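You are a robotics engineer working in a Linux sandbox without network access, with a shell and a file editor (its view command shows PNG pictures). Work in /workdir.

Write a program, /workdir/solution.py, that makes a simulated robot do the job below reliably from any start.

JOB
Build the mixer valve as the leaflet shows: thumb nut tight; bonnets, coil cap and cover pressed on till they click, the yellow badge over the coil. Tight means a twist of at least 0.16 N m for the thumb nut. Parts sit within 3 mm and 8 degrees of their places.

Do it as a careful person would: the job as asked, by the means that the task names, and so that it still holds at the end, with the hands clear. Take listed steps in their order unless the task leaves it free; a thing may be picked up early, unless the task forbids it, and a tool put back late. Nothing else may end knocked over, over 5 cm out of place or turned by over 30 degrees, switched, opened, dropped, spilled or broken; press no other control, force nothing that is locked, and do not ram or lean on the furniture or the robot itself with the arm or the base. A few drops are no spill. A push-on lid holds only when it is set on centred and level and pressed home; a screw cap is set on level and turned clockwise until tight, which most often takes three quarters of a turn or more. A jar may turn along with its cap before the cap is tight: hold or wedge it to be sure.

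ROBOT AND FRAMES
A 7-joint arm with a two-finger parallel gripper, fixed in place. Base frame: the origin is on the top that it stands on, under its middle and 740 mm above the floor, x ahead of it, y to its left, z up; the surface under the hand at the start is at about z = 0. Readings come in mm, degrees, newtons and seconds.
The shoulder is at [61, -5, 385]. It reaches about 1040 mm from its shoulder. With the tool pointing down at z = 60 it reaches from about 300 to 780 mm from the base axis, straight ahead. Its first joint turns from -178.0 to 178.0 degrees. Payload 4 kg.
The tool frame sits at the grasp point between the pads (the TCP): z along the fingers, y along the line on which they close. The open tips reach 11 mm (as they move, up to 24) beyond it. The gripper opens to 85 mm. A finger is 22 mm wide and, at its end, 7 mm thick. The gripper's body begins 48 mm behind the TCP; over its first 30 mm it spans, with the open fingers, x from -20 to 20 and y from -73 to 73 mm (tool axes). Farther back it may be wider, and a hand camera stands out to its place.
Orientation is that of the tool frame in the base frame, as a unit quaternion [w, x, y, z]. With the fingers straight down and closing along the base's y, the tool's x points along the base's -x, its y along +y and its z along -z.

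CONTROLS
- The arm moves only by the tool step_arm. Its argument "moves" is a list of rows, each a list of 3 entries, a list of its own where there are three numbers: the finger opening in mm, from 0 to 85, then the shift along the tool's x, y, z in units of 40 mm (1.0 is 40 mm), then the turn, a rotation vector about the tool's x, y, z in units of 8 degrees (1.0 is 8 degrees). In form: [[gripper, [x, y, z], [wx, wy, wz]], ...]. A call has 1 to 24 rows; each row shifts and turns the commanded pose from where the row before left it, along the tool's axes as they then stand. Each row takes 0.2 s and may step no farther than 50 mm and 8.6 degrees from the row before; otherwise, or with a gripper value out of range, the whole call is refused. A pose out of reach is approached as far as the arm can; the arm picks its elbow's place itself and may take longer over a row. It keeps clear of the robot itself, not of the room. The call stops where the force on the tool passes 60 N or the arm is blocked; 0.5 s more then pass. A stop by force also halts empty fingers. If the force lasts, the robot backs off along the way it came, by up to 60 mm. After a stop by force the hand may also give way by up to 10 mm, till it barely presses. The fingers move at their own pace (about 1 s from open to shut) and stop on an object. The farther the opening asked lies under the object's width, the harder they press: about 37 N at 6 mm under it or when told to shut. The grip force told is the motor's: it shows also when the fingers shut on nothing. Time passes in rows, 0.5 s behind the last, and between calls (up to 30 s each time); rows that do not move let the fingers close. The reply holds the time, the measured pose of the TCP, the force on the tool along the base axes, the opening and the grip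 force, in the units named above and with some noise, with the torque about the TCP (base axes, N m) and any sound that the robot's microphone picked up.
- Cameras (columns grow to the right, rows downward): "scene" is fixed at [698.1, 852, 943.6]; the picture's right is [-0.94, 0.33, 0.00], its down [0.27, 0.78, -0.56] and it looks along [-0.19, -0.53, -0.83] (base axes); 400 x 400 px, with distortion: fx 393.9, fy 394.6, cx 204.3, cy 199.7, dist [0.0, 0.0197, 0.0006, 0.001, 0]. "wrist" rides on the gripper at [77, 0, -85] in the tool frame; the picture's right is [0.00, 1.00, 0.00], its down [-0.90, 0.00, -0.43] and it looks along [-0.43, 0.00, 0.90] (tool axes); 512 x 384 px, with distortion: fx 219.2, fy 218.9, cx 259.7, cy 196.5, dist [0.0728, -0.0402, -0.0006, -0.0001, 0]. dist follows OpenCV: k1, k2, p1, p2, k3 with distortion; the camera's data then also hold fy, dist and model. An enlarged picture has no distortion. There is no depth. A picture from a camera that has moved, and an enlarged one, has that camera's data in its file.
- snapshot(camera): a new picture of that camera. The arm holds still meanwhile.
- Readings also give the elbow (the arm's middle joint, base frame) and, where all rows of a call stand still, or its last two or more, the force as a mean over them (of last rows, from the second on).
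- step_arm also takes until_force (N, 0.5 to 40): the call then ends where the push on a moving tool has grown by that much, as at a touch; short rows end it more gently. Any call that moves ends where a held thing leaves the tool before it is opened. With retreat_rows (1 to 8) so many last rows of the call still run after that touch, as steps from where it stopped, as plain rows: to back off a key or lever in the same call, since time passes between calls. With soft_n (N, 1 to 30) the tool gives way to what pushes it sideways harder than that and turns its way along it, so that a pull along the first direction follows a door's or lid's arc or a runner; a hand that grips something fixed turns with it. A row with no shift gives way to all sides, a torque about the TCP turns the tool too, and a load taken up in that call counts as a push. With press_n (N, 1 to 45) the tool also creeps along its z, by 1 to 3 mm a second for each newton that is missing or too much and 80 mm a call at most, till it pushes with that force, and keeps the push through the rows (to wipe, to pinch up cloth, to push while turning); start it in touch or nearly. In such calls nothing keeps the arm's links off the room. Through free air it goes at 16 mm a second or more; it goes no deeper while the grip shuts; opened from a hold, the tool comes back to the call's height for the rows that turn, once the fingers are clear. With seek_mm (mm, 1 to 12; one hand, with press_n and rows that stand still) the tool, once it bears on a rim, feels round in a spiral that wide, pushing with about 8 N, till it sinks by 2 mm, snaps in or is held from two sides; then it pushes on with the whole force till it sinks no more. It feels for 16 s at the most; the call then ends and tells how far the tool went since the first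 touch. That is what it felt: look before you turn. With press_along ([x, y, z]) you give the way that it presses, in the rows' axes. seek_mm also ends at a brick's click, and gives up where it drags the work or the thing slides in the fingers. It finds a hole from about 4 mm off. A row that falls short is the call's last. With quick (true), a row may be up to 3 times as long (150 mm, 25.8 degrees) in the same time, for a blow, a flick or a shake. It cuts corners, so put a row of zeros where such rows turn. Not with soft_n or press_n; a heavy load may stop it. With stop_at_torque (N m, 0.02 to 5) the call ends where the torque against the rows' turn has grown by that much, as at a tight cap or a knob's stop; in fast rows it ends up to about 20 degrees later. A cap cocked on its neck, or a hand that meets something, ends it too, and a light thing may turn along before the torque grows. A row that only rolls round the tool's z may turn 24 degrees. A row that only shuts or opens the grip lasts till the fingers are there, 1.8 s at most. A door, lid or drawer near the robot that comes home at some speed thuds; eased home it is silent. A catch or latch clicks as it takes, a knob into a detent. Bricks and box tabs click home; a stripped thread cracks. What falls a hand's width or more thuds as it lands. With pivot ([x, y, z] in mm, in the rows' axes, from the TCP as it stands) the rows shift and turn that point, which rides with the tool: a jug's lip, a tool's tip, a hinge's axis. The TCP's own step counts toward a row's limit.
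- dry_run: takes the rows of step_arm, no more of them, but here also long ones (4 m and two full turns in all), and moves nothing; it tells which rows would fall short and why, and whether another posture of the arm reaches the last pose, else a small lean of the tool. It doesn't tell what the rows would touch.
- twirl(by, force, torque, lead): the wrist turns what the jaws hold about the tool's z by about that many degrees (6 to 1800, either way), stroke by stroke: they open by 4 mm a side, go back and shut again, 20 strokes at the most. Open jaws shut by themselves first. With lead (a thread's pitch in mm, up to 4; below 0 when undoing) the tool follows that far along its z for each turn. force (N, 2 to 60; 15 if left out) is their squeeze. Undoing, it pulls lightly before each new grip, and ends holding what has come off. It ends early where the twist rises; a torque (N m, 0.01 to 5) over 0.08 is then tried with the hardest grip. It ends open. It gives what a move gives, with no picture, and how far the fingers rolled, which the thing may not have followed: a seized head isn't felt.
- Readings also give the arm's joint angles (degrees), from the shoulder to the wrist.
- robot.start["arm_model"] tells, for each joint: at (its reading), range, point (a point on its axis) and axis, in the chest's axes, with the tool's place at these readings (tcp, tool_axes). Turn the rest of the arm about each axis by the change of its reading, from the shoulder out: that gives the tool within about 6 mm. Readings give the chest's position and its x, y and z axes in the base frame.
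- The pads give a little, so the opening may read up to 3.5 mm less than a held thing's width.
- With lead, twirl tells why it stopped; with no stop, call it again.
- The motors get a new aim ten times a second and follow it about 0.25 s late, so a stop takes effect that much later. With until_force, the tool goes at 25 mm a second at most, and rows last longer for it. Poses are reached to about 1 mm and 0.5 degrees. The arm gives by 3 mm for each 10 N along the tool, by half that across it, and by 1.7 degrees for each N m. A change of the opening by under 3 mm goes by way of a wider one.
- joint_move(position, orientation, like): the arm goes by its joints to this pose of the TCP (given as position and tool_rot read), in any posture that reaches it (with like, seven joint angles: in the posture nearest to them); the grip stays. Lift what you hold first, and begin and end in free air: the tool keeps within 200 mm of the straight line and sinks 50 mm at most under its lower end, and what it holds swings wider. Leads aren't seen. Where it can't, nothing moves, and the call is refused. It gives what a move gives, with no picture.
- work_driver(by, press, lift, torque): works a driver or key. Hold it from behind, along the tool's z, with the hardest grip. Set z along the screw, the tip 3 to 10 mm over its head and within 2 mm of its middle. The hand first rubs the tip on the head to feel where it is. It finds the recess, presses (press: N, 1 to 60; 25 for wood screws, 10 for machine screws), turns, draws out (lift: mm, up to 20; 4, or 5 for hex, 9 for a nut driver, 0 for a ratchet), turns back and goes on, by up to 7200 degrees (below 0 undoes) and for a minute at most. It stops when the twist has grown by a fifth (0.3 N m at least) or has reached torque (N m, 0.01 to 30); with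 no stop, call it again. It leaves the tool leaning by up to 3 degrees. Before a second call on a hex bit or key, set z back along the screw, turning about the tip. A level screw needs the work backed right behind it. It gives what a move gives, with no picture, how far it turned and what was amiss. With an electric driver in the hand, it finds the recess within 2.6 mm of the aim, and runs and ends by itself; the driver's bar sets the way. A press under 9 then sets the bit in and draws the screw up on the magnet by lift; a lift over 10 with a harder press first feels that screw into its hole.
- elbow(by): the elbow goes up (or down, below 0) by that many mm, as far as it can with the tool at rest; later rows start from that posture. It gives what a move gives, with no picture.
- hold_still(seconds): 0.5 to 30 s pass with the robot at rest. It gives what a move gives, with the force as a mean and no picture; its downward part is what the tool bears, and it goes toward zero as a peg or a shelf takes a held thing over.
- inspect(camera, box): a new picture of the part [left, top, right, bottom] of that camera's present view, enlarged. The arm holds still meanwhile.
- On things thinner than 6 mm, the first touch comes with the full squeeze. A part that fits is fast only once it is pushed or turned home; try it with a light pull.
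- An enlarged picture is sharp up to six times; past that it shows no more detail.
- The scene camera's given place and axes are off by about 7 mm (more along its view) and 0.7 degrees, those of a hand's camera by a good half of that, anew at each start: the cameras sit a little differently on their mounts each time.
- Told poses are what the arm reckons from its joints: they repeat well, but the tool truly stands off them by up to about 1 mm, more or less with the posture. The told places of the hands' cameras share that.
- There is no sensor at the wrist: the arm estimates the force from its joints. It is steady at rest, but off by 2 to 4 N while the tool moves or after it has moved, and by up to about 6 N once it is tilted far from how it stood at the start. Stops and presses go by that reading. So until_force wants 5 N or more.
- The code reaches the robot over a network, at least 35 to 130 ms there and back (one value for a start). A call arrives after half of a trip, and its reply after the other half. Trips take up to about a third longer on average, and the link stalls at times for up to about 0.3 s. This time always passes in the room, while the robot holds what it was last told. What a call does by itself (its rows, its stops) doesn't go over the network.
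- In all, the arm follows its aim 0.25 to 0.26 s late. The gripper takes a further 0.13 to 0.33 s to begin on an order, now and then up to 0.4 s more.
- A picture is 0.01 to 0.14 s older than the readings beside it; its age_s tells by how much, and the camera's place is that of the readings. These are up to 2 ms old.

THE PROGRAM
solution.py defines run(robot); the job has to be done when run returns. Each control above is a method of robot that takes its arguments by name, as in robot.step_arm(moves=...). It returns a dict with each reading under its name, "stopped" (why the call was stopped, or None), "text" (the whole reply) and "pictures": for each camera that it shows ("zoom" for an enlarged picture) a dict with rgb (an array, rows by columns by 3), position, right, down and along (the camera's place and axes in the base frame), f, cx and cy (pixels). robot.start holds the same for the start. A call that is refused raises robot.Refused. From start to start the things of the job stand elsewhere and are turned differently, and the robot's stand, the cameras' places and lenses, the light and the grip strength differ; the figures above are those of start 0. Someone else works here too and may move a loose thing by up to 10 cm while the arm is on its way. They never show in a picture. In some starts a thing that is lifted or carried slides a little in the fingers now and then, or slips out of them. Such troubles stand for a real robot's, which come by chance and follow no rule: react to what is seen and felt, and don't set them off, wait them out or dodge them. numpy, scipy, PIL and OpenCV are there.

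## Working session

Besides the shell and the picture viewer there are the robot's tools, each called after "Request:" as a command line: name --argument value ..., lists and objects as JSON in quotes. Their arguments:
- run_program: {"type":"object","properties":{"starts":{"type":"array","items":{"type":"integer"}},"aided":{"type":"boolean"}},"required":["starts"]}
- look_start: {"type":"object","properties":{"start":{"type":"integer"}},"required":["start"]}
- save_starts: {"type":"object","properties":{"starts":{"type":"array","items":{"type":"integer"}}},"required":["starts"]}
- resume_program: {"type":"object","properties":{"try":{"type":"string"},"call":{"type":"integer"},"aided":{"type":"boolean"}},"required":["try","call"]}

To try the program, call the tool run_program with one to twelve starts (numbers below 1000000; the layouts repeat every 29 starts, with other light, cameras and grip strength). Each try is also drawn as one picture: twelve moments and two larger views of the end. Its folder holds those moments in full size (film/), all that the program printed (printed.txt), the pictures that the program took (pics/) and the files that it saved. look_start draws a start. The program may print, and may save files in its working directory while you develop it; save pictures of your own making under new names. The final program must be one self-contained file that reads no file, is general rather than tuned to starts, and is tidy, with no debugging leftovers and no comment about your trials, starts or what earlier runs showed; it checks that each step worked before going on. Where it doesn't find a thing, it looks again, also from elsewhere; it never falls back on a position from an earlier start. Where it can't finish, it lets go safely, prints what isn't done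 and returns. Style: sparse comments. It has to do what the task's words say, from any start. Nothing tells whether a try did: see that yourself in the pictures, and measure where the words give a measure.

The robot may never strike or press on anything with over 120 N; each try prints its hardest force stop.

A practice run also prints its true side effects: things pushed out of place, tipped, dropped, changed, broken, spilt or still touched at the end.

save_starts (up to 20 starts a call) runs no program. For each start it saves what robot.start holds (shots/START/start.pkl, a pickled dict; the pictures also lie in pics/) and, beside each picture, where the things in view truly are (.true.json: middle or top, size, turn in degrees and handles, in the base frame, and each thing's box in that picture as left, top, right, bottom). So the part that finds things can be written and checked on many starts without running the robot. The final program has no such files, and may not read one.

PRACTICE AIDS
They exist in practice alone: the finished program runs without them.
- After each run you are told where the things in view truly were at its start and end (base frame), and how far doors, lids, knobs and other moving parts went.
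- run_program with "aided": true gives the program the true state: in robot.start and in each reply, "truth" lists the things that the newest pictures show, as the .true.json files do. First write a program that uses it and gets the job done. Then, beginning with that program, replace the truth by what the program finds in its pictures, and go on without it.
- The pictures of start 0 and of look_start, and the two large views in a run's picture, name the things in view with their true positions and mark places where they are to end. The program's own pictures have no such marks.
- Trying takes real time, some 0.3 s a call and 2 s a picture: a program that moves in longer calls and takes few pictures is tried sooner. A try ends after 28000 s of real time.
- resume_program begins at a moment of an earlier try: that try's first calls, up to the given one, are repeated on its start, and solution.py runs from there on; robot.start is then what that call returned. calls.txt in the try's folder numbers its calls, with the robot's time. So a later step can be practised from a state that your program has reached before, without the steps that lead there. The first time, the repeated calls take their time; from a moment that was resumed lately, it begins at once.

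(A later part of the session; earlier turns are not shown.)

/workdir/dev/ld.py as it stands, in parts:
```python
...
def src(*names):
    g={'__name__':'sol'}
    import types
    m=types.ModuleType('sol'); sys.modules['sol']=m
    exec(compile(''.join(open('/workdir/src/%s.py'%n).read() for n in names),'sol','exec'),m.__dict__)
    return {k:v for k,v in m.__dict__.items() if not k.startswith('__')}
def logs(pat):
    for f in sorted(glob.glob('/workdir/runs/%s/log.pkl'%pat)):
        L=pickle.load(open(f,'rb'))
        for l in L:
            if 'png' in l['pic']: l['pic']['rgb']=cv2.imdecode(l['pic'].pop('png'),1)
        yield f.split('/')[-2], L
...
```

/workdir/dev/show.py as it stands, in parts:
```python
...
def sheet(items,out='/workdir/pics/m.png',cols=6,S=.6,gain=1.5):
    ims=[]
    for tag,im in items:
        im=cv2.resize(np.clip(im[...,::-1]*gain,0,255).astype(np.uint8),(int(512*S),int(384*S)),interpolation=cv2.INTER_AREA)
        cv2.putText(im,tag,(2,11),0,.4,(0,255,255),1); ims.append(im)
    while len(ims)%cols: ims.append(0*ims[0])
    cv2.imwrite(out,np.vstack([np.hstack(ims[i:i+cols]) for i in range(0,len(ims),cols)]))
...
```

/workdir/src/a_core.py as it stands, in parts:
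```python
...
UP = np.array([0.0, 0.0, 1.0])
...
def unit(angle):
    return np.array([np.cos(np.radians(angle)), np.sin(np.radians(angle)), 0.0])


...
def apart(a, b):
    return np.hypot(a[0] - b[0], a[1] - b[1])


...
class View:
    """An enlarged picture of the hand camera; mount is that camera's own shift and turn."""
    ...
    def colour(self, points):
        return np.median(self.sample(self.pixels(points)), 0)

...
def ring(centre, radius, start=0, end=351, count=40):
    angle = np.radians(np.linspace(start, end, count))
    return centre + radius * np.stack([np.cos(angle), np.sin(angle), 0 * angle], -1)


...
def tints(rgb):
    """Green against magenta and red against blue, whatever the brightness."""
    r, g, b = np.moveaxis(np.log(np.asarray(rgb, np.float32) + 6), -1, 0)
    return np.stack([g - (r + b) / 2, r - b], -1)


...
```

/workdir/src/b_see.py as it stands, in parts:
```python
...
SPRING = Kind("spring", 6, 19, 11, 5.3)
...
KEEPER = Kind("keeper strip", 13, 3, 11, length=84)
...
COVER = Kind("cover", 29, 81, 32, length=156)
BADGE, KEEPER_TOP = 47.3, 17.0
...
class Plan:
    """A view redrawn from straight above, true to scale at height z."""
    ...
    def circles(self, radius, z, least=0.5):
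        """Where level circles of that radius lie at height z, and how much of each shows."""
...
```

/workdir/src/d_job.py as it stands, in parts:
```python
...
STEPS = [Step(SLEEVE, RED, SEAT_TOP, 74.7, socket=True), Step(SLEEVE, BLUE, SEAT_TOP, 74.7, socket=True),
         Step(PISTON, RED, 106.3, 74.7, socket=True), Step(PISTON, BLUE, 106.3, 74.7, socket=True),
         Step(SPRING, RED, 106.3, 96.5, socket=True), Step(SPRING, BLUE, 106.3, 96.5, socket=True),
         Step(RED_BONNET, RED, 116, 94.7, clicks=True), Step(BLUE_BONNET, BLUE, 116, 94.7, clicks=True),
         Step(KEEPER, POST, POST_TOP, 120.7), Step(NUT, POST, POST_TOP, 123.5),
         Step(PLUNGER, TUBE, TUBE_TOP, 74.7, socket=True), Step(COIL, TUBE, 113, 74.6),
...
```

```bash
cd /workdir && cat src/c_hand.py src/d_job.py
```

```text
def box(x, y, z, gap=7):
    """Points all over the faces of a box, given by its three spans."""
    grid = np.stack(np.meshgrid(*(np.linspace(a, b, int(np.ceil(abs(b - a) / gap)) + 1) for a, b in (x, y, z))), -1)
    points = grid.reshape(-1, 3)
    return points[np.any((points == points.min(0)) | (points == points.max(0)), 1)]


PALM = np.vstack([box((-20, 20), (-73, 73), (-48, -78), 10), box((45, 115), (-25, 25), (-72, -150), 13)]
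                 + [ring(z * UP, radius, 0, 345, 24) for z, radius in (
                     (-78, 30), (-78, 40), (-100, 42), (-130, 45), (-170, 50), (-220, 55), (-280, 60), (-340, 60))])


def hand(opening):
    """Points on the hand, in tool axes."""
    finger = np.vstack([box((-11 - 0.05 * s, 11 + 0.05 * s), (opening / 2, opening / 2 + 7 + 0.45 * s),
                            (tip(opening) - s,) * 2) for s in (0, 6, 12, 20, 28, 38, 48, 58)])
    return np.vstack([finger, finger * [1, -1, 1], PALM])


def room(points, p, axes, blocks):
    near = np.hypot(*(blocks[:, :2] - p[:2]).T) < blocks[:, 3] + 200 + 300 * np.hypot(*axes[:2, 2])
    return block_distance(p + points @ axes.T, blocks[near]).min() if near.any() else 100.0


def attitude(p, axes):
    """The tool's yaw, counted from straight outward, and its lean."""
    yaw = heading(axes[:, 1]) + 90
    return wrap(yaw - heading(p - SHOULDER)), np.degrees(np.arctan2(axes[:, 2] @ unit(yaw), -axes[2, 2]))


def workable(p, axes):
    return (262 < np.linalg.norm(stretch(p, axes)) < 722 and abs(attitude(p, axes)[0]) < 130
            and p[2] + (PALM @ axes[2]).min() > 4)


def strain(p, axes):
    """How awkward the pose is for the arm."""
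    return abs(attitude(p, axes)[0]) / 60 + max(380 - np.linalg.norm(stretch(p, axes)), 0) / 30


@dataclass
class Hold:
    """A part's middle and axes in the tool frame, and the tilt at which it is to be put down."""
    kind: Kind
    middle: np.ndarray
    axes: np.ndarray
    tilt: float = 0.0
    offset: float = 0.0
    skew: float = 0.0

    def tool_for(self, middle, yaw, tilt=0.0):
        axes = stance(yaw, tilt) @ self.axes.T
        return middle - axes @ self.middle, axes

    def tool_at(self, thing, yaw):
        """The pose for taking the part, which swings round by skew as the fingers shut."""
        swing = self.offset * (unit(yaw) - unit(yaw + self.skew))
        return self.tool_for(thing.middle + swing, yaw + self.skew, thing.tilt)

    def points(self):
        kind, ends = self.kind, (-self.kind.height / 2, self.kind.height / 2)
        if kind.length:
            shape = box((-kind.length / 2, kind.length / 2), (-kind.radius, kind.radius), ends, 12)
        else:
            shape = np.vstack([ring(z * UP, kind.radius, 0, 330, 12) for z in ends])
        return self.middle + shape @ self.axes.T


def plain_holds(thing):
    """Holds of an upright part, each with its cost."""
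    kind = thing.kind
    shifts = product((0, -20, 20, -40, 40, -55, 55), (0, 12, -12, 22, -22)) if kind is COVER else [(0, 0)]
    for flip, (offset, skew), lean in product((0, 180)[:1 + bool(kind.length)], shifts,
                                              (0, 10, -10, 20, -20, 30, -30, 40, 50)):
        axes = down(flip, lean)
        depth = min(kind.depth, thing.top[2] - 1 - 11 * abs(axes[2, 0]))
        if depth >= min(0.5 * kind.depth, kind.height - 2):
            middle = np.array([-offset, 0, depth - kind.height / 2]) @ axes + tip(2 * kind.radius) * UP
            yield abs(lean) / 10 + abs(offset) / 15 + abs(skew) / 6, Hold(kind, middle, axes.T, 0, offset, skew)


def turning_holds(thing):
    """Holds of a fallen part from which a swing of the hand turns it up by a quarter, or that only move it."""
    kind, reach = thing.kind, tip(2 * thing.kind.radius)
    middles = np.mgrid[-24:24:0.5, :1, reach - 24:reach + 12:0.5].reshape(3, -1).T
    corners = np.array([[-11, 0, reach], [11, 0, reach]])
    gripped = np.arange(7 if kind is NUT else 1, kind.height) - kind.height / 2
    for flip, lean, swing in [(0, -37, 90), (0, -28, 90), (180, 53, 90), (180, 62, 90),
                              *product((0, 180), (0, -25, 25, 45), (0,))]:
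        axes, tilt = down(flip, lean).T @ stance(0, thing.tilt), thing.tilt - swing
        line = middles[:, None] + gripped[:, None] * axes[:, 2]
        overlap = np.clip(np.minimum(11 - abs(line[..., 0]), reach - line[..., 2]), 0, 6).sum(1)
        for angle, height in (thing.tilt, thing.middle[2]), (tilt, resting(kind, tilt)):
            overlap *= ((corners - middles[:, None]) @ axes @ stance(0, angle)[2]).min(1) + height > 1.2
        if overlap.max() > 12:
            middle = middles[np.argmax(overlap - 0.05 * np.linalg.norm(middles - (reach - 8) * UP, axis=1))]
            yield 60 / overlap.max() + 14 * (swing == 0), Hold(kind, middle, axes, tilt)


def resting(kind, tilt):
    """The height of a part's middle on the bench."""
    return kind.radius if tilt == 90 else kind.height / 2


@dataclass(frozen=True)
class Step:
    """Where a part goes: along the body, with its foot meeting the rim at one height and seated at another."""
    kind: Kind
    u: float
    rim: float
    seated: float
    socket: bool = False
    clicks: bool = False


STEPS = [Step(SLEEVE, RED, SEAT_TOP, 74.7, socket=True), Step(SLEEVE, BLUE, SEAT_TOP, 74.7, socket=True),
         Step(PISTON, RED, 106.3, 74.7, socket=True), Step(PISTON, BLUE, 106.3, 74.7, socket=True),
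         Step(SPRING, RED, 106.3, 96.5, socket=True), Step(SPRING, BLUE, 106.3, 96.5, socket=True),
         Step(RED_BONNET, RED, 116, 94.7, clicks=True), Step(BLUE_BONNET, BLUE, 116, 94.7, clicks=True),
         Step(KEEPER, POST, POST_TOP, 120.7), Step(NUT, POST, POST_TOP, 123.5),
         Step(PLUNGER, TUBE, TUBE_TOP, 74.7, socket=True), Step(COIL, TUBE, 113, 74.6),
         Step(CAP, TUBE, 113, 103.8, clicks=True), Step(COVER, MIDDLE, 139, 67.9, clicks=True)]
CARRY_HEIGHT = 44
NUT_STARTED = 128.5


class Job:
    def __init__(self, robot):
        self.robot = robot
        self.arm = Arm(robot)
        self.lens = robot.start["pictures"]["wrist"]
        self.mount = np.zeros(6)
        self.todo = list(STEPS)
        self.bench = self.hold = self.last_seen = None

    # Looking

    def picture(self, box):
        reply = self.arm.listen(self.robot.inspect(camera="wrist", box=[int(v) for v in box]))
        return View(reply["pictures"]["zoom"], self.mount)

    def look(self, point, span):
        """An enlarged picture that shows span mm to each side of the point."""
        arm, lens = self.arm, self.lens
        d = (point - arm.p - arm.axes @ CAMERA) @ arm.axes @ CAMERA_AXES - self.mount[:3]
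        d[2] = max(d[2], 20)
        half = np.clip(span / d[2] * lens["f"], 32, 191) * np.array([4 / 3, 1])
        middle = np.clip(d[:2] / d[2] * lens["f"] + [lens["cx"], lens["cy"]], half, np.array([512, 384]) - half)
        return self.picture([*(middle - half), *(middle + half)])

    def camera_to(self, eye, yaw, lean):
        axes = down(yaw, lean)
        self.arm.move(eye - axes @ CAMERA, axes)

    def find_body(self):
        arm = self.arm
        arm.move(arm.aim * FLAT + 380 * UP)
        arm.straighten()
        scene = self.robot.start["pictures"]["scene"]
        ahead = heading(scene["position"] - scene["along"] * scene["position"][2] / scene["along"][2] - SHOULDER)
        for radius, side in (520, 0), (420, 20), (420, -20), (380, 45), (380, -45):
            spot = SHOULDER * FLAT + radius * unit(ahead + side)
            self.camera_to(spot + 450 * UP, ahead + side, 20)
            for span in 170, 300:
                for x, y, _ in seat_pairs(self.look(spot + DECK * UP, span)):
                    body = body_in(self.look(np.array([x, y, SEAT_TOP]), 75))
                    if body is not None:
                        return body
        raise Stuck("the valve body is not to be seen")

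    def measure_body(self, rough):
        middle, yaw = np.array([*rough[:2], 0]) - 5 * unit(rough[2]), rough[2]
        views = []
        for ahead, left, z, spin, lean in (
                (0, 0, 440, 0, 0), (30, 0, 300, 80, 0), (30, 0, 300, 0, 30), (10, -60, 300, 0, 0), (10, 100, 300, 0, 0),
                (30, 0, 290, -80, 0), (90, 0, 270, 0, 0), (0, 0, 290, 0, 0)):
            self.camera_to(middle + ahead * unit(yaw) + left * unit(yaw + 90) + z * UP, yaw + spin, lean)
            views.append(self.look(middle + 88 * UP, 72))
        values = calibrate(views, rough)
        self.mount = values[4:]
        tint = tints(views[0].colour(np.vstack([ring(middle + k * 75 * unit(yaw + 90), 25) for k in (-1, 1)])))
        self.bench = Bench(np.array([values[0], values[1], values[3]]), values[2], tint)

    def overlook(self, spot):
        """Brings the camera high over the spot, as nearly as the arm reaches."""
        yaw, far = heading(spot - SHOULDER), np.clip(apart(spot, SHOULDER), 290, 860)
        axes = down(yaw, np.interp(far, [260, 400, 720, 860], [0, 20, 20, 40]))
        self.arm.opening = 85
        self.travel(SHOULDER * FLAT + far * unit(yaw) + 440 * UP - axes @ CAMERA, axes)

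    def look_down(self, point, yaw, lean, span):
        """A picture from straight above the point."""
        points, blocks = hand(self.arm.opening), self.bench.blocks()
        for height, slant in product((190, 230, 280), (min(lean, 25), min(lean, 25) - 15, 30, 45)):
            axes = down(yaw, slant)
            p = point + (height + (span > 80) * 50) * UP - axes @ CAMERA
            if slant > -12 and workable(p, axes) and room(points, p, axes, blocks) > 15 and self.try_travel(p, axes):
                return self.look(point, span)
        self.overlook(point)
        return self.look(point, span)

    def survey(self, aside):
        bench, views = self.bench, []
        for u in -245, -50, 145, 335:
            row = bench.on_body(u) + aside * unit(bench.yaw + 90)
            self.overlook(row - 50 * unit(bench.yaw))
            views += [self.look(row + side * unit(bench.yaw + 90), 130) for side in (-120, 120)]
        for view in views:
            bench.note_bare(view)
        if not bench.leaflet:
            bench.find_leaflet()
        for view in views:
            bench.note_things(view)
        return views

    def missing(self):
        return Counter(step.kind for step in self.todo) - Counter(thing.kind for thing in self.bench.things)

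    def identify(self, kind, near, view):
        """The part as the view from above shows it near the spot, or None."""
        for thing in self.bench.note_things(view):
            if thing.kind is kind and apart(thing.top, near) < 10:
                exact = refined(thing, view)
                thing.top, thing.yaw = exact.top, exact.yaw
                return thing
        thing = fallen(kind, view, near, self.bench.tint) if kind in ROUND else None
        if thing:
            self.bench.things.append(thing)
        return thing

    def search(self, kind):
        """Looks for a part that is not accounted for, first where it was last seen, then ever wider."""
        bench, tried = self.bench, []
        near = bench.origin if self.last_seen is None else self.last_seen * FLAT
        for aside in None, 0, 110, -110, 260:
            if kind not in self.missing():
                return
            if aside is None:
                self.overlook(near - 50 * unit(heading(near - SHOULDER)))
                views = [self.look(near, 135)]
                bench.note_bare(views[0])
                bench.note_things(views[0])
            else:
                views = self.survey(aside * (-1 if aside > 200 and bench.leaflet_side() > 0 else 1))
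            spots = sorted((spot for view in views for spot in bench.strays(view)), key=lambda spot: apart(spot, near))
            for spot in spots:
                if kind in self.missing() and len(tried) < 14 and all(apart(spot, other) > 15 for other in tried):
                    tried.append(spot)
                    self.identify(kind, spot, self.look_down(spot, heading(spot - SHOULDER), 0, 50 + kind.length / 3))
        if kind in self.missing():
            raise Stuck(f"no {kind.name} is to be seen")

    def sits(self, step):
        """Whether the part shows in its place."""
        bench, kind = self.bench, step.kind
        thing = Thing(kind, bench.on_body(step.u, step.seated + kind.height), bench.yaw)
        return any(shows(thing, self.look_down(thing.top, bench.yaw + spin, lean, 30 + kind.length / 2.4), 2.5)
                   for spin, lean in ((0, 0), (50, 20)))

    # Moving

    def route(self, p, axes):
        """A way to the pose, clear of everything; a held part stays low over the bench for as long as it can."""
        arm, blocks = self.arm, self.bench.blocks()
        if self.hold:
            points = np.vstack([hand(arm.width), self.hold.points()])
        else:
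            points = hand(max(arm.opening, arm.width))
        start, end = np.array(attitude(arm.aim, arm.aim_axes)), np.array(attitude(p, axes))
        count = int(np.clip(np.ceil(max(apart(arm.aim, p) / 25, abs(end - start).max() / 12)), 2, 18))
        line = []
        for share in np.linspace(0, 1, count + 1):
            at, (yaw, lean) = (arm.aim + share * (p - arm.aim)) * FLAT, start + share * (end - start)
            line.append((at, down(yaw + heading(at - SHOULDER), lean)))

        def lowest(at, turned, margin):
            z = max(CARRY_HEIGHT - (points @ turned[2]).min(), 0 if self.hold else max(arm.aim[2], p[2]))
            while room(points, at + z * UP, turned, blocks) < margin:
                z += 10
            return z

        for margin, rise in (16, 0), (16, 60), (6, 0):
            z = np.array([lowest(*pose, margin) + rise for pose in line])
            z = ndimage.maximum_filter1d(np.minimum(np.maximum.accumulate(z), np.maximum.accumulate(z[::-1])[::-1]), 3)
            poses = [(at + height * UP, turned) for (at, turned), height in zip(line, z)]
            poses = [poses[0], *poses, poses[-1], (p, axes)]
            if arm.can_follow(poses):
                return poses
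        return None

    def try_travel(self, p, axes):
        poses = self.route(p, axes)
        if poses:
            self.arm.follow(poses, 25 if self.hold else 40)
        return bool(poses)

    def regroup(self):
        """Goes up high and takes the plain posture."""
        arm = self.arm
        outward = heading(arm.aim - SHOULDER)
        if not self.try_travel(SHOULDER * FLAT + 420 * unit(outward) + 370 * UP, down(outward)):
            arm.move(arm.aim * FLAT + 370 * UP)
        arm.straighten()

    def travel(self, p, axes):
        if not self.try_travel(p, axes):
            self.regroup()
            if not self.try_travel(p, axes):
                raise Trouble("there is no free way for the hand")

    # Taking parts

    def placing(self, hold, step):
        """The tool's pose with the part's foot at height 0 over its place, if it can be put on from this hold."""
        bench, kind = self.bench, hold.kind
        steepness = -hold.axes[2, 2]
        if hold.tilt or abs(hold.offset) > 25 or hold.skew or steepness < (0.999 if kind is NUT else 0.62):
            return None
        for spin in (0, 180) if kind is KEEPER else (0,):
            p, axes = hold.tool_for(bench.on_body(step.u, kind.height / 2), bench.yaw + spin)
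            if workable(p + step.seated * UP, axes) and workable(p + (step.rim + 20) * UP, axes):
                return p, axes
        return None

    def grasps(self, thing, step):
        """The ways to take the thing, the best first: cost, hold, the thing's heading in it, and the opening."""
        kind = thing.kind
        blocks, own = self.bench.blocks(thing), np.array([block_of(thing)])
        if kind.length or thing.tilt == 90:
            yaws = [thing.yaw] if kind.length or kind.under else [thing.yaw, thing.yaw + 180]
        else:
            yaws = heading(thing.top - SHOULDER) + np.arange(-180, 180, 15)
        wide = 85 if kind is COVER else 2 * kind.radius + 16
        hands, ways = {opening: hand(opening) for opening in (wide, wide - 7)}, []
        for cost, hold in (turning_holds if thing.tilt else plain_holds)(thing):
            cost += 14 * (not thing.tilt and self.placing(hold, step) is None)
            for yaw in yaws:
                p, axes = hold.tool_at(thing, yaw)
                for opening, points in hands.items() if workable(p, axes) else ():
                    margin = min(room(points, p, axes, blocks), room(PALM, p, axes, own) + 6)
                    crowding = max(14 - margin, 0) ** 2 / 15 + 30 * (margin < 1.5)
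                    narrowness = (wide - opening) / 7 * (1 + abs(hold.skew))
                    ways.append((cost + strain(p, axes) + crowding + narrowness, hold, yaw, opening))
        return sorted(ways, key=lambda way: way[0])

    def locate(self, step):
        """Finds a part for the step and measures it from straight above."""
        kind, bench = step.kind, self.bench
        self.search(kind)
        thing = max((thing for thing in bench.things if thing.kind is kind), key=lambda t: (t.tilt, t.score))
        self.last_seen, yaw, lean = thing.middle, heading(thing.top - SHOULDER), 0
        if thing.tilt:
            view = self.look_down(thing.middle, yaw, lean, 45)
        else:
            for _, hold, turned, self.arm.opening in self.grasps(thing, step)[:1]:
                p, axes = hold.tool_at(thing, turned)
                yaw, lean = heading(axes[:, 1]) + 90, attitude(p, axes)[1]
            view = self.look_down(thing.top, yaw, lean, 18 + max(kind.radius, kind.length / 2))
        bench.things.remove(thing)
        thing = self.identify(kind, thing.middle, view)
        if thing is None:
            raise Trouble("it is not where it was")
        return thing

    def pick(self, thing, step):
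        kind, arm, bench = step.kind, self.arm, self.bench
        for _, hold, yaw, arm.opening in self.grasps(thing, step)[:30]:
            p, axes = hold.tool_at(thing, yaw)
            poses = self.route(p + (kind.depth + 30) * UP, axes)
            if poses and arm.can_follow(poses + [(p, axes)]):
                break
        else:
            self.regroup()
            raise Trouble("it is out of reach")
        arm.follow(poses)
        bench.things.remove(thing)
        if not (thing.tilt or shows(thing, self.look(thing.top, 18 + max(kind.radius, kind.length / 2)), 2.5)):
            raise Trouble("it has moved")
        arm.move(p + (kind.depth + 6) * UP, step=20)
        flat_on_bench = kind is KEEPER and thing.top[2] < 6
        if arm.feel(p - 5 * flat_on_bench * UP, 8, 5):
            arm.move(arm.aim + (tip(2 * kind.radius) - tip(arm.opening) + 0.3) * UP)
        arm.grip(0)
        if not -4 < arm.width - 2 * kind.radius < (8 if hold.skew else 2):
            raise Trouble("the grip missed it")
        if kind is KEEPER and thing.top[2] > 10:
            bench.body.append(block_of(thing))
        if not hold.skew:
            hold.middle = (thing.middle - arm.p) @ arm.axes * [1, 0, 1]
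        self.hold = hold
        arm.move(arm.aim + 30 * UP, step=15)
        self.check_grip()

    def holding(self):
        return self.hold is not None and self.arm.width > 2 * self.hold.kind.radius - 5

    def check_grip(self):
        if not self.holding():
            raise Trouble("it slipped out of the fingers")

    def foot(self):
        arm, hold = self.arm, self.hold
        return (arm.p + arm.axes @ hold.middle)[2] - hold.kind.height / 2 - self.bench.origin[2]

    def let_go(self):
        arm, kind = self.arm, self.hold.kind
        arm.grip(2 * kind.radius + (26 if kind is COVER else 14))
        self.hold = None
        arm.move(arm.aim + (kind.depth + 30) * UP, step=20)

    def set_down(self, step):
        """Puts the held part on a free spot from which it can be taken well."""
        arm, bench, hold = self.arm, self.bench, self.hold
        kind, blocks = hold.kind, bench.blocks()
        points = np.vstack([hand(min(2 * kind.radius + 20, 85)), hold.points()])
        here, ways = arm.p + arm.axes @ hold.middle, []
        spots = bench.cells[::7, ::7][bench.inland[::7, ::7] > 50] + resting(kind, hold.tilt) * UP
        for yaw in range(0, 360, 30):
            shift, axes = hold.tool_for(np.zeros(3), yaw, hold.tilt)
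            ways += [(apart(spot, here) / 60 + strain(spot + shift, axes), spot, yaw, spot + shift, axes) for spot in spots
                     if 360 < apart(spot, SHOULDER) < (760 if kind is COVER else 660) and workable(spot + shift, axes)]
        for _, spot, yaw, p, axes in sorted(ways, key=lambda way: way[0]):
            thing = Thing.about(kind, spot, yaw, 1.5, hold.tilt)
            if (bench.bears(p + hold.points() @ axes.T, 25) and room(points, p, axes, blocks) > 22
                    and any(way[0] < 9 for way in self.grasps(thing, step)) and self.try_travel(p + 22 * UP, axes)):
                self.check_grip()
                arm.feel(p - 6 * UP)
                self.check_grip()
                self.let_go()
                bench.things.append(thing)
                return
        raise Stuck(f"there is no room to put the {kind.name} down")

    # Fitting parts

    def sink(self, base, end):
        """Lowers the part's foot to that height, past light touches; tells whether it got there."""
        for _ in range(4):
            before = self.foot()
            touched = self.arm.feel(base + end * UP)
            self.check_grip()
            if not touched or self.foot() < end + 2.5:
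                return True
            if self.foot() > before - 1:
                break
        return False

    def put_on(self, step):
        kind, arm, hold = step.kind, self.arm, self.hold
        base, axes = self.placing(hold, step)
        self.travel(base + (step.rim + 18) * UP, axes)
        self.check_grip()
        arm.move(base + (step.rim + 8) * UP, step=20)
        end = NUT_STARTED if kind is NUT else step.seated + 0.5 if step.clicks else step.seated - 1
        if step.socket:
            end = max(end, step.rim + 1.5 + tip(2 * kind.radius) * -axes[2, 2] + 11 * abs(axes[2, 0]) - base[2])
        arm.heard = ""
        if kind is COVER:
            arm.feel(base + 85 * UP, 6, 5)
        if not self.sink(base, end):
            arm.press(8, seek_mm=4)
            base = arm.aim * FLAT + base[2] * UP
            if "snap" not in arm.heard and self.foot() > end + 2.5 and not self.sink(base, end):
                raise Trouble("it does not go on")
        for force in 17, 24:
            if step.clicks and "snap" not in arm.heard:
                arm.press(force, 8)
        if kind is NUT:
            arm.twirl(360)
        self.let_go()
        arm.unwind()

    def push_top(self, step, force):
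        """Pushes on the part with shut fingers; tells how far it stands proud of its place."""
        arm, bench, kind = self.arm, self.bench, step.kind
        arm.grip(0)
        seated = bench.on_body(step.u, step.seated + kind.height + 5 * (kind in BONNETS) + tip(0))
        self.travel(seated + 20 * UP, down(bench.yaw))
        arm.feel(seated - 5 * UP)
        if force:
            arm.press(force, 8)
        proud = arm.p[2] - seated[2]
        arm.move(seated + 40 * UP, step=20)
        return proud

    def tighten(self, step):
        arm, bench = self.arm, self.bench
        on_knurl, axes = bench.on_body(step.u, 131 + tip(2 * NUT.radius)), down(bench.yaw)
        for _ in range(9):
            if apart(arm.p, on_knurl) > 4 or arm.p[2] > on_knurl[2] + 10:
                arm.opening = 40
                self.travel(on_knurl + 30 * UP, axes)
            arm.unwind()
            arm.move(on_knurl, down(heading(arm.aim_axes[:, 0])), step=10)
            if "torque asked for" in arm.twirl(720):
                arm.move(arm.aim + 30 * UP, step=20)
                arm.unwind()
                if self.push_top(step, 0) < 2.5:
                    return
                arm.opening = 40
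                arm.move(on_knurl + 30 * UP, axes)
                arm.move(on_knurl, step=10)
                arm.twirl(-270)
        raise Stuck("the thumb nut does not come tight")

    def free_hand(self, step):
        """After a mishap: a part that is still held goes back on the bench, and the hand comes up empty."""
        arm = self.arm
        if self.holding():
            arm.move(arm.aim + max(step.rim + 15 - self.foot(), 0) * (self.foot() > 60) * UP, step=10)
            self.set_down(step)
        else:
            if self.hold:
                self.last_seen, self.hold = arm.p, None
            arm.grip(max(arm.width, 2 * step.kind.radius) + 12)
            arm.move(arm.aim + max(90 - arm.aim[2], 30) * UP, step=20)

    def fit(self, step):
        bench, mishap = self.bench, False
        for _ in range(14):
            try:
                if mishap:
                    lost_on_body = self.hold and not self.holding() and apart(self.arm.p, bench.on_body(step.u)) < 60
                    self.free_hand(step)
                    mishap = False
                    if not lost_on_body:
                        continue
                else:
                    thing = self.locate(step)
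                    self.pick(thing, step)
                    if thing.tilt or not self.placing(self.hold, step):
                        self.set_down(step)
                        continue
                    self.put_on(step)
                    self.last_seen = bench.on_body(step.u)
                if self.sits(step):
                    break
            except (Trouble, self.robot.Refused) as trouble:
                print(f"{step.kind.name}: {trouble}")
                mishap = True
        else:
            raise Stuck(f"the {step.kind.name} could not be fitted")
        bench.body.append(block_of(Thing(step.kind, bench.on_body(step.u, step.seated + step.kind.height), bench.yaw)))
        if step.kind is NUT:
            self.tighten(step)
        elif step.clicks and "snap" not in self.arm.heard and self.push_top(step, 30) > 2:
            raise Stuck(f"the {step.kind.name} does not click home")

    def build(self):
        self.measure_body(self.find_body())
        for aside in 0, 110, -110:
            if self.missing():
                self.survey(aside)
        while self.todo:
            self.fit(self.todo[0])
            del self.todo[0]

    def give_up(self):
        arm = self.arm
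        with suppress(Trouble, Stuck, self.robot.Refused):
            if self.holding():
                self.free_hand(self.todo[0])
        with suppress(Trouble, self.robot.Refused):
            if self.holding():
                arm.feel(arm.aim * FLAT, 6, 5)
            arm.grip(arm.width + 14)
            arm.move(arm.aim + 100 * UP, step=20)


def run(robot):
    job = Job(robot)
    try:
        job.build()
        print("The mixer valve is built.")
    except (Trouble, Stuck, robot.Refused) as trouble:
        job.give_up()
        print(f"Stopped: {trouble}. Not done: " + ", ".join(step.kind.name for step in job.todo))
```

```bash
cd /workdir; cat dev/dbg.py dev/inj.py dev/ld.py dev/show.py dev/t10.py dev/t11.py; ls runs
```

```text
import pickle as _pk, sys as _sys, traceback as _tb
np.set_printoptions(suppress=True, precision=1, linewidth=200)
LOG = []
def _picture(self, box):
    r = self.arm.listen(self.robot.inspect(camera="wrist", box=[int(v) for v in box]))
    f = _sys._getframe(1); names = []
    while f and len(names) < 3:
        if f.f_code.co_name not in ('look', 'look_down', 'w', 'g', '<listcomp>', '<lambda>', '<genexpr>'): names.append(f.f_code.co_name)
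        f = f.f_back
    pic = dict(r['pictures']['zoom']); pic['png'] = cv2.imencode('.jpg', pic.pop('rgb'), [1, 98, cv2.IMWRITE_JPEG_SAMPLING_FACTOR, cv2.IMWRITE_JPEG_SAMPLING_FACTOR_444])[1]
    h = self.hold; b = self.bench
    LOG.append(dict(tag=self.todo[0].kind.name + ' ' + '<'.join(names[:2]), step=14 - len(self.todo), pic=pic, p=self.arm.p, R=self.arm.axes, w=self.arm.width,
                    truth=r.get('truth'), mount=self.mount, t=self.arm.reply['time'], hold=h and (h.kind.name, h.middle, h.axes),
                    body=b and (b.origin, b.yaw, b.tint), blocks=b and b.blocks()))
    return View(r["pictures"]["zoom"], self.mount)
Job.picture = _picture
def _short(v):
    if isinstance(v, Thing): return '<%s %s yaw %.0f tilt %.0f s %.2f>' % (v.kind.name, v.middle, v.yaw, v.tilt, v.score)
    if isinstance(v, (Step, Hold)): return v.kind.name
    if isinstance(v, Kind): return v.name
    if isinstance(v, (View, Job, Arm)): return ''
    if isinstance(v, float): return '%.1f' % v
    return str(v)[:70]
def _trace(cls, name):
    f = getattr(cls, name)
    def w(self, *a, **k):
        arm = getattr(self, 'arm', self); out = 'EXC'
        try:
            out = f(self, *a, **k); return out
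        finally:
            h = getattr(self, 'hold', None)
            print('#%d p%d t%.0f' % (arm.robot._n, len(LOG), arm.reply['time']), name, *map(_short, a), '->', '' if out is None or name == 'survey' else _short(out), '|', arm.p, np.round(attitude(arm.p, arm.axes)),
                  'w', arm.width, 'foot %.1f' % self.foot() if h else '', arm.heard, 'J', np.round(arm.reply['joint angles']).astype(int) if name in ('pick', 'set_down', 'regroup') else '', flush=True)
    setattr(cls, name, w)
for _n in 'survey identify pick set_down sink put_on push_top sits regroup free_hand'.split(): _trace(Job, _n)
for _n in 'twirl press'.split(): _trace(Arm, _n)
_cg = Job.check_grip
def g(self):
    if _sys._getframe(1).f_code.co_name in ('pick', 'put_on'):
        self.look(self.arm.p + self.arm.axes @ self.hold.middle, 18 + max(self.hold.kind.radius, self.hold.kind.length / 2))
    _cg(self)
Job.check_grip = g
class _Spy:
    def __init__(s, robot): s._r = robot; s._f = open('spy.txt', 'w'); s._n = 0
    def __getattr__(s, name):
        x = getattr(s._r, name)
        if name in ('start', 'Refused'): return x
        def call(**kw):
            r = x(**kw); s._n += 1
            keep = [l for l in r['text'].splitlines() if not l.startswith(('chest', 'tool_rot', 'wrist_torque', 'truth')) and len(l) < 400]
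            print(s._n, name, {k: (len(v) if k == 'moves' else v) for k, v in kw.items()}, ' | '.join(keep), file=s._f, flush=True)
            return r
        return call
main = run
def run(robot):
    robot = _Spy(robot)
    out = open('out.txt', 'w'); so = _sys.stdout; _sys.stdout = out
    try: main(robot)
    except Exception: _tb.print_exc(file=out); print('FAILED', repr(_sys.exc_info()[1]), file=so)
    finally:
        _sys.stdout = so; out.close(); _pk.dump(LOG, open('log.pkl', 'wb'))
        print('\n'.join(l[:110] for l in open('out.txt').read().splitlines() if not l.startswith(('#', ' ')))[-900:])


import random as _rnd
_JOB = []
_init = Job.__init__
def _i(self, robot):
    _init(self, robot); _JOB.append(self); _rnd.seed(int(robot.start['position'][0] * 10) + SEED)
Job.__init__ = _i
_send = Arm.send
_count = Counter()
def _s(self, rows, **o):
    job = _JOB[0] if _JOB else None
    if job and job.hold and not o and self.opening == 0 and len(rows) > 5 and job.hold.kind.name in DROPS and _count[len(job.todo)] < 1 and _rnd.random() < RATE:
        _count[len(job.todo)] += 1
        k = _rnd.randrange(1, len(rows))
        wide = min(2 * job.hold.kind.radius + 8, 85)
        _send(self, rows[:max(k - 8, 0)])
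        _send(self, rows[max(k - 8, 0):k] + [[wide, r[1], r[2]] for r in rows[k:k + 2]] + [[wide, [0, 0, 0], [0, 0, 0]]])
        self.send([[0, [0, 0, 0], [0, 0, 0]]] * 2)
        print('INJECT', job.hold.kind.name, self.p, 'from body %.0f' % apart(self.p, job.bench.origin))
        return 'the held thing left the tool'
    return _send(self, rows, **o)
Arm.send = _s
SEED, RATE, DROPS = 0, 0.6, [k.name for k in ROUND + (KEEPER, COVER)]
import sys,pickle,glob,cv2,numpy as np,time
np.set_printoptions(suppress=True, precision=2, linewidth=220)
def src(*names):
    g={'__name__':'sol'}
    import types
    m=types.ModuleType('sol'); sys.modules['sol']=m
    exec(compile(''.join(open('/workdir/src/%s.py'%n).read() for n in names),'sol','exec'),m.__dict__)
    return {k:v for k,v in m.__dict__.items() if not k.startswith('__')}
def logs(pat):
    for f in sorted(glob.glob('/workdir/runs/%s/log.pkl'%pat)):
        L=pickle.load(open(f,'rb'))
        for l in L:
            if 'png' in l['pic']: l['pic']['rgb']=cv2.imdecode(l['pic'].pop('png'),1)
        yield f.split('/')[-2], L
NAME={'ceramic sleeve':'sleeve','flow piston':'piston','piston spring':'spring','solenoid plunger':'plunger','copper coil':'coil','valve cover':'cover'}
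def nm(t): return NAME.get(t['name'],t['name'])
import sys,pickle,cv2,numpy as np,re
def sheet(items,out='/workdir/pics/m.png',cols=6,S=.6,gain=1.5):
    ims=[]
    for tag,im in items:
        im=cv2.resize(np.clip(im[...,::-1]*gain,0,255).astype(np.uint8),(int(512*S),int(384*S)),interpolation=cv2.INTER_AREA)
        cv2.putText(im,tag,(2,11),0,.4,(0,255,255),1); ims.append(im)
    while len(ims)%cols: ims.append(0*ims[0])
    cv2.imwrite(out,np.vstack([np.hstack(ims[i:i+cols]) for i in range(0,len(ims),cols)]))
if __name__=='__main__':
    import glob
    from ld import logs
    L=next(logs(sys.argv[1]))[1]
    sel=sys.argv[2] if len(sys.argv)>2 else '.'
    if re.match(r'^[\d,\-]+$',sel):
        idx=[]
        for p in sel.split(','):
            q=p.split('-'); idx+=range(int(q[0]),min(len(L),int(q[-1])+1))
    else: idx=[i for i,l in enumerate(L) if re.search(sel,l['tag'])]
    sheet([('%d %s'%(i,L[i]['tag']),L[i]['pic']['rgb']) for i in idx],cols=int(sys.argv[3]) if len(sys.argv)>3 else 6,S=float(sys.argv[4]) if len(sys.argv)>4 else .6)
from ld import *
globals().update(src('a_core','b_see','c_hand','d_job'))
K={k.name:k for k in ROUND}
for n,L in logs(sys.argv[1]):
    for i,l in enumerate(L):
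        if l['tag'].startswith('close'):
            name=[k for k in K if l['tag'][6:].startswith(k+' ')]
            if not name: continue
            k=K[max(name,key=len)]; view=View(l['pic'],l['mount'])
            T=min([t for t in l['truth'] if nm(t)==k.name],key=lambda t:apart(t['centre'],view.eye))
            t0=time.time()
            for kk in ROUND:
                th=fallen(kk,view,np.array(T['centre']),l['body'][2])
                if th or kk is k: print(n,i,k.name,T['tilt'],'as',kk.name,th and (th.middle-T['centre'],th.yaw,th.tilt,round(th.score,2)))
            print('    up:',[(t.kind.name,round(t.score,2)) for t in things_in(view,l['body'][2]) if apart(t.top,T['centre'])<10],round(time.time()-t0,1))
for k in ROUND:
    for tilt in (90,180)[:1+bool(k.under)]:
        print(k.name,tilt,[(round(c,1),h.middle[[0,2]].round(1).tolist()) for c,h in turning_holds(Thing.about(k,resting(k,tilt)*UP,0,1,tilt)) if h.tilt!=tilt])
from ld import *
globals().update(src('a_core','b_see','c_hand','d_job'))
from collections import defaultdict
R=defaultdict(list)
def feats(step,l):
    o,yaw,tint=l['body']; view=View(l['pic'],l['mount']); k=step.kind
    top=o+step.u*unit(yaw)+(step.seated+k.height)*UP
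    plan=Plan(view,top[2])
    marks={COVER:[(BADGE,20)],KEEPER:[(-27,4.3),(27,4.3)]}.get(k,[(0,k.edge)]+[(0,k.hole)]*bool(k.hole))
    sc=[max([s for at,s in plan.circles(r,plan.z,0.1) if apart(at,top+u*unit(yaw))<2.5]+[0]) for u,r in marks]
    face=view.colour(ring(top,5 if k is SPRING else .8*k.edge+.1))
    return [min(sc),(tints(face)-tint)[1],face.mean()]
for n,L in logs('01[34]*'):
    D=[l for l in L if ' done' in l['tag']]
    for i,l in enumerate(D):
        R[i,'+'].append(feats(STEPS[i],l))
        prev=[j for j in range(i) if STEPS[j].u==STEPS[i].u]
        if prev: R[i,'-'].append(feats(STEPS[i],D[prev[-1]]))
        else:
            m=[x for x in L if 'measure_body' in x['tag']][-1]; m=dict(m,body=l['body'],mount=l['mount'])
            R[i,'-'].append(feats(STEPS[i],m))
for (i,s),r in sorted(R.items()):
    r=np.array(r); print(STEPS[i].kind.name,s,len(r),'score',r[:,0].min().round(2),r[:,0].max().round(2),'warm',r[:,1].min().round(2),r[:,1].max().round(2),'lum',r[:,2].min().round(),r[:,2].max().round())
003_start1
004_start1
005_start1
006_start1
007_start1
008_start1
009_start1
010_start1
011_start11
011_start16
011_start18
011_start20
011_start24
011_start3
011_start4
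011_start9
012_start24
012_start3
013_start0
013_start10
013_start18
013_start2
013_start5
013_start6
013_start7
013_start8
014_start12
014_start13
014_start14
014_start15
014_start18
014_start19
014_start4
014_start8
015_start1
015_start27
015_start3
015_start8
016_start30
016_start32
016_start47
017_start30
017_start32
```

```bash
cd /workdir && cat src_old1/d_job.py 2>/dev/null | head -330; ls src_old1
```

```text
a_core.py
b_see.py
c_job.py
job0.py
```

```bash
cd /workdir/dev && sed -i "s/D=\[l for l in L if ' done' in l\['tag'\]\]/D=[l for l in L if ' done' in l['tag']]; print(n,[l['tag'] for l in D][:30] if len(D)!=14 else 14); D=D[:14]/" t11.py && python t11.py 2>&1 | cut -c1-400 | tail -50
```

```text
013_start0 ['sleeve done look_down<place', 'sleeve done look_down<place', 'piston done look_down<place', 'piston done look_down<place', 'spring done look_down<place', 'spring done survey<search', 'spring done survey<search', 'spring done survey<search', 'spring done survey<search', 'spring done survey<search', 'spring done survey<search', 'spring done survey<search', 'spring done survey<search', '
013_start10 14
013_start18 14
013_start2 14
013_start5 ['sleeve done look_down<place', 'sleeve done look_down<place', 'piston done look_down<place', 'piston done survey<search', 'piston done survey<search', 'piston done survey<search', 'piston done survey<search', 'piston done survey<search', 'piston done survey<search', 'piston done survey<search', 'piston done survey<search', 'piston done survey<search', 'piston done survey<search', 'pist
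013_start6 ['sleeve done look_down<place', 'sleeve done look_down<place', 'piston done look_down<place', 'piston done look_down<place', 'spring done look_down<place', 'spring done look_down<place', 'red bonnet done look_down<place', 'blue bonnet done look_down<place', 'keeper strip done look_down<place', 'thumb nut done look_down<place', 'plunger done look_down<place', 'coil done look_down<place',
013_start7 ['sleeve done look_down<place', 'sleeve done look_down<place', 'piston done look_down<place', 'piston done look_down<place', 'spring done look_down<place', 'spring done look_down<place', 'red bonnet done look_down<place', 'blue bonnet done look_down<place', 'keeper strip done look_down<place', 'thumb nut done look_down<place', 'plunger done look_down<place']
013_start8 []
014_start12 14
014_start13 ['sleeve done look_down<place', 'sleeve done look_down<place', 'piston done look_down<place', 'piston done look_down<place', 'spring done look_down<place', 'spring done look_down<place', 'red bonnet done look_down<place']
014_start14 14
014_start15 14
014_start18 ['sleeve done look_down<place', 'sleeve done look_down<place', 'piston done look_down<place', 'piston done look_down<place', 'spring done look_down<place', 'spring done look_down<place', 'red bonnet done look_down<place', 'blue bonnet done look_down<place', 'keeper strip done look_down<place']
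014_start19 ['sleeve done look_down<place', 'sleeve done survey<search', 'sleeve done survey<search', 'sleeve done survey<search', 'sleeve done survey<search', 'sleeve done survey<search', 'sleeve done survey<search', 'sleeve done survey<search', 'sleeve done survey<search', 'sleeve done look_down<place', 'piston done look_down<place', 'piston done look_down<place', 'spring done look_down<place', 
014_start4 14
014_start8 []
sleeve + 14 score 0.98 1.0 warm 0.19 0.22 lum 171.0 229.0
sleeve - 14 score 0.0 0.0 warm 1.07 1.26 lum 54.0 70.0
sleeve + 14 score 0.0 0.99 warm -0.01 0.23 lum 90.0 231.0
sleeve - 14 score 0.0 0.0 warm 0.03 0.16 lum 75.0 88.0
piston + 14 score 0.0 0.97 warm -0.01 1.34 lum 101.0 172.0
piston - 14 score 0.64 0.75 warm 0.3 0.38 lum 20.0 33.0
piston + 14 score 0.0 0.96 warm -0.1 1.33 lum 58.0 177.0
piston - 14 score 0.0 0.72 warm -0.01 0.33 lum 23.0 90.0
spring + 14 score 0.0 0.94 warm -0.01 0.38 lum 57.0 183.0
spring - 14 score 0.0 0.98 warm -0.0 1.78 lum 26.0 103.0
spring + 14 score 0.0 0.93 warm -0.03 0.25 lum 44.0 173.0
spring - 14 score 0.0 0.98 warm -0.38 1.47 lum 31.0 96.0
red bonnet + 14 score 0.0 0.99 warm -0.17 1.08 lum 57.0 126.0
red bonnet - 14 score 0.0 0.87 warm -0.01 1.13 lum 90.0 125.0
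blue bonnet + 13 score 0.0 0.99 warm -0.73 0.22 lum 38.0 158.0
blue bonnet - 13 score 0.0 0.86 warm -0.76 0.18 lum 94.0 150.0
keeper strip + 13 score 0.0 0.96 warm -0.16 0.21 lum 52.0 254.0
keeper strip - 13 score 0.0 0.0 warm 0.11 0.16 lum 142.0 210.0
thumb nut + 12 score 0.0 0.83 warm -0.01 1.33 lum 46.0 185.0
thumb nut - 12 score 0.0 0.25 warm -0.16 0.21 lum 52.0 251.0
plunger + 12 score 0.0 0.99 warm -0.01 0.2 lum 30.0 235.0
plunger - 12 score 0.0 0.0 warm 0.02 0.29 lum 4.0 49.0
coil + 11 score 0.0 0.9 warm -0.02 0.2 lum 51.0 176.0
coil - 11 score 0.0 0.0 warm -0.01 0.2 lum 97.0 187.0
coil cap + 11 score 0.0 0.93 warm 0.01 0.19 lum 28.0 141.0
coil cap - 11 score 0.0 0.0 warm -0.02 0.2 lum 44.0 177.0
cover + 10 score 0.0 1.0 warm 0.12 1.4 lum 20.0 187.0
cover - 10 score 0.0 0.0 warm 0.17 0.19 lum 118.0 136.0
```

```bash
cd /workdir/dev && cat > t11.py <<'EOF'
from ld import *
globals().update(src('a_core','b_see','c_hand','d_job'))
from collections import defaultdict
R=defaultdict(list)
def feats(step,l):
    o,yaw,tint=l['body']; view=View(l['pic'],l['mount']); k=step.kind
    top=o+step.u*unit(yaw)+(step.seated+k.height)*UP
    plan=Plan(view,top[2])
    marks={COVER:[(BADGE,20)],KEEPER:[(-27,4.3),(27,4.3)]}.get(k,[(0,k.edge)]+[(0,k.hole)]*bool(k.hole))
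    sc=[max([s for at,s in plan.circles(r,plan.z,0.1) if apart(at,top+u*unit(yaw))<2.5]+[0]) for u,r in marks]
    face=view.colour(ring(top,5 if k is SPRING else .8*k.edge+.1))
    core=view.colour(ring(top,2.5))
    return [min(sc),(tints(face)-tint)[1],face.mean(),(tints(core)-tint)[1],core.mean()]
P=[]
for n,L in logs('01[34]*'):
    D=[l for l in L if ' done look_down<place' in l['tag']]
    for i,l in enumerate(D):
        R[i,'+'].append(feats(STEPS[i],l))
        prev=[j for j in range(i) if STEPS[j].u==STEPS[i].u]
        if prev: R[i,'-'].append(feats(STEPS[i],D[prev[-1]]))
        else:
            m=[x for x in L if 'measure_body' in x['tag']][-1]; m=dict(m,body=l['body'],mount=l['mount'])
            R[i,'-'].append(feats(STEPS[i],m))
    if len(D)==14 and len(P)<28: P+=[(l['tag'],l['pic']['rgb']) for l in D]
for (i,s),r in sorted(R.items()):
    r=np.array(r); print('%-13s'%STEPS[i].kind.name,s,len(r),*['%s %.2f %.2f |'%(nme,r[:,j].min(),r[:,j].max()) for j,nme in enumerate('score warm lum cwarm clum'.split())])
import show; show.sheet(P,cols=7,S=.5,gain=1.2)
EOF
python t11.py
```

```text
sleeve        + 14 score 0.98 1.00 | warm 0.19 0.22 | lum 171.29 228.71 | cwarm 0.31 0.37 | clum 25.10 37.39 |
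sleeve        - 14 score 0.00 0.00 | warm 1.07 1.26 | lum 53.82 70.19 | cwarm 0.29 0.54 | clum 59.28 80.84 |
sleeve        + 14 score 0.98 0.99 | warm 0.19 0.23 | lum 167.35 231.05 | cwarm 0.26 0.34 | clum 25.48 40.44 |
sleeve        - 14 score 0.00 0.00 | warm 0.03 0.16 | lum 74.52 87.77 | cwarm 0.16 0.18 | clum 107.25 131.67 |
piston        + 14 score 0.90 0.97 | warm 1.21 1.34 | lum 100.89 171.87 | cwarm 1.00 1.32 | clum 152.38 190.53 |
piston        - 14 score 0.64 0.75 | warm 0.30 0.38 | lum 20.38 32.95 | cwarm 0.31 0.38 | clum 25.72 37.12 |
piston        + 14 score 0.91 0.96 | warm 1.25 1.33 | lum 119.81 177.17 | cwarm 0.98 1.30 | clum 140.08 195.59 |
piston        - 14 score 0.63 0.72 | warm 0.25 0.33 | lum 23.45 34.53 | cwarm 0.26 0.35 | clum 25.86 40.37 |
spring        + 14 score 0.89 0.94 | warm 0.08 0.38 | lum 56.94 182.64 | cwarm 1.41 1.52 | clum 16.90 26.30 |
spring        - 14 score 0.95 0.98 | warm 0.81 1.78 | lum 26.13 44.16 | cwarm 1.04 1.31 | clum 151.97 186.96 |
spring        + 14 score 0.88 0.94 | warm 0.10 0.25 | lum 43.89 173.15 | cwarm 1.34 1.49 | clum 16.20 26.91 |
spring        - 14 score 0.95 0.98 | warm 0.62 1.49 | lum 24.10 51.69 | cwarm 1.05 1.31 | clum 138.95 190.30 |
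red bonnet    + 13 score 0.96 0.99 | warm 0.93 1.08 | lum 92.75 126.06 | cwarm 0.13 0.20 | clum 128.31 208.78 |
red bonnet    - 13 score 0.00 0.87 | warm 1.00 1.13 | lum 90.24 116.98 | cwarm 1.37 1.52 | clum 16.98 26.51 |
blue bonnet   + 12 score 0.96 0.99 | warm -0.73 -0.58 | lum 92.89 138.34 | cwarm 0.09 0.17 | clum 138.26 193.93 |
blue bonnet   - 12 score 0.00 0.86 | warm -0.76 -0.65 | lum 94.02 134.80 | cwarm 1.34 1.48 | clum 16.32 26.94 |
keeper strip  + 12 score 0.92 0.96 | warm 0.11 0.16 | lum 203.44 253.66 | cwarm 0.12 0.17 | clum 80.04 130.74 |
keeper strip  - 12 score 0.00 0.00 | warm 0.11 0.16 | lum 142.45 209.98 | cwarm 0.13 0.20 | clum 81.81 110.52 |
thumb nut     + 11 score 0.81 0.83 | warm 1.13 1.33 | lum 143.37 184.82 | cwarm 0.65 0.77 | clum 23.77 43.92 |
thumb nut     - 11 score 0.00 0.25 | warm 0.11 0.15 | lum 195.41 250.78 | cwarm 0.12 0.17 | clum 75.01 116.22 |
plunger       + 11 score 0.97 0.99 | warm 0.11 0.15 | lum 192.10 235.22 | cwarm 0.12 0.15 | clum 193.12 234.14 |
plunger       - 11 score 0.00 0.00 | warm 0.02 0.28 | lum 4.22 48.73 | cwarm -0.23 0.34 | clum 1.58 36.80 |
coil          + 10 score 0.79 0.90 | warm 0.12 0.17 | lum 51.40 75.90 | cwarm 0.11 0.16 | clum 191.36 253.82 |
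coil          - 10 score 0.00 0.00 | warm 0.17 0.20 | lum 156.50 187.30 | cwarm 0.12 0.15 | clum 194.17 234.93 |
coil cap      + 10 score 0.52 0.93 | warm 0.06 0.15 | lum 27.74 76.29 | cwarm 0.06 0.16 | clum 26.95 78.03 |
coil cap      - 10 score 0.00 0.00 | warm 0.12 0.16 | lum 44.50 71.92 | cwarm 0.11 0.16 | clum 190.36 253.56 |
cover         + 9 score 0.71 1.00 | warm 0.12 0.16 | lum 57.11 71.23 | cwarm 0.13 0.17 | clum 57.65 70.90 |
cover         - 9 score 0.00 0.00 | warm 0.17 0.19 | lum 118.00 136.10 | cwarm 0.16 0.18 | clum 103.49 125.55 |
```

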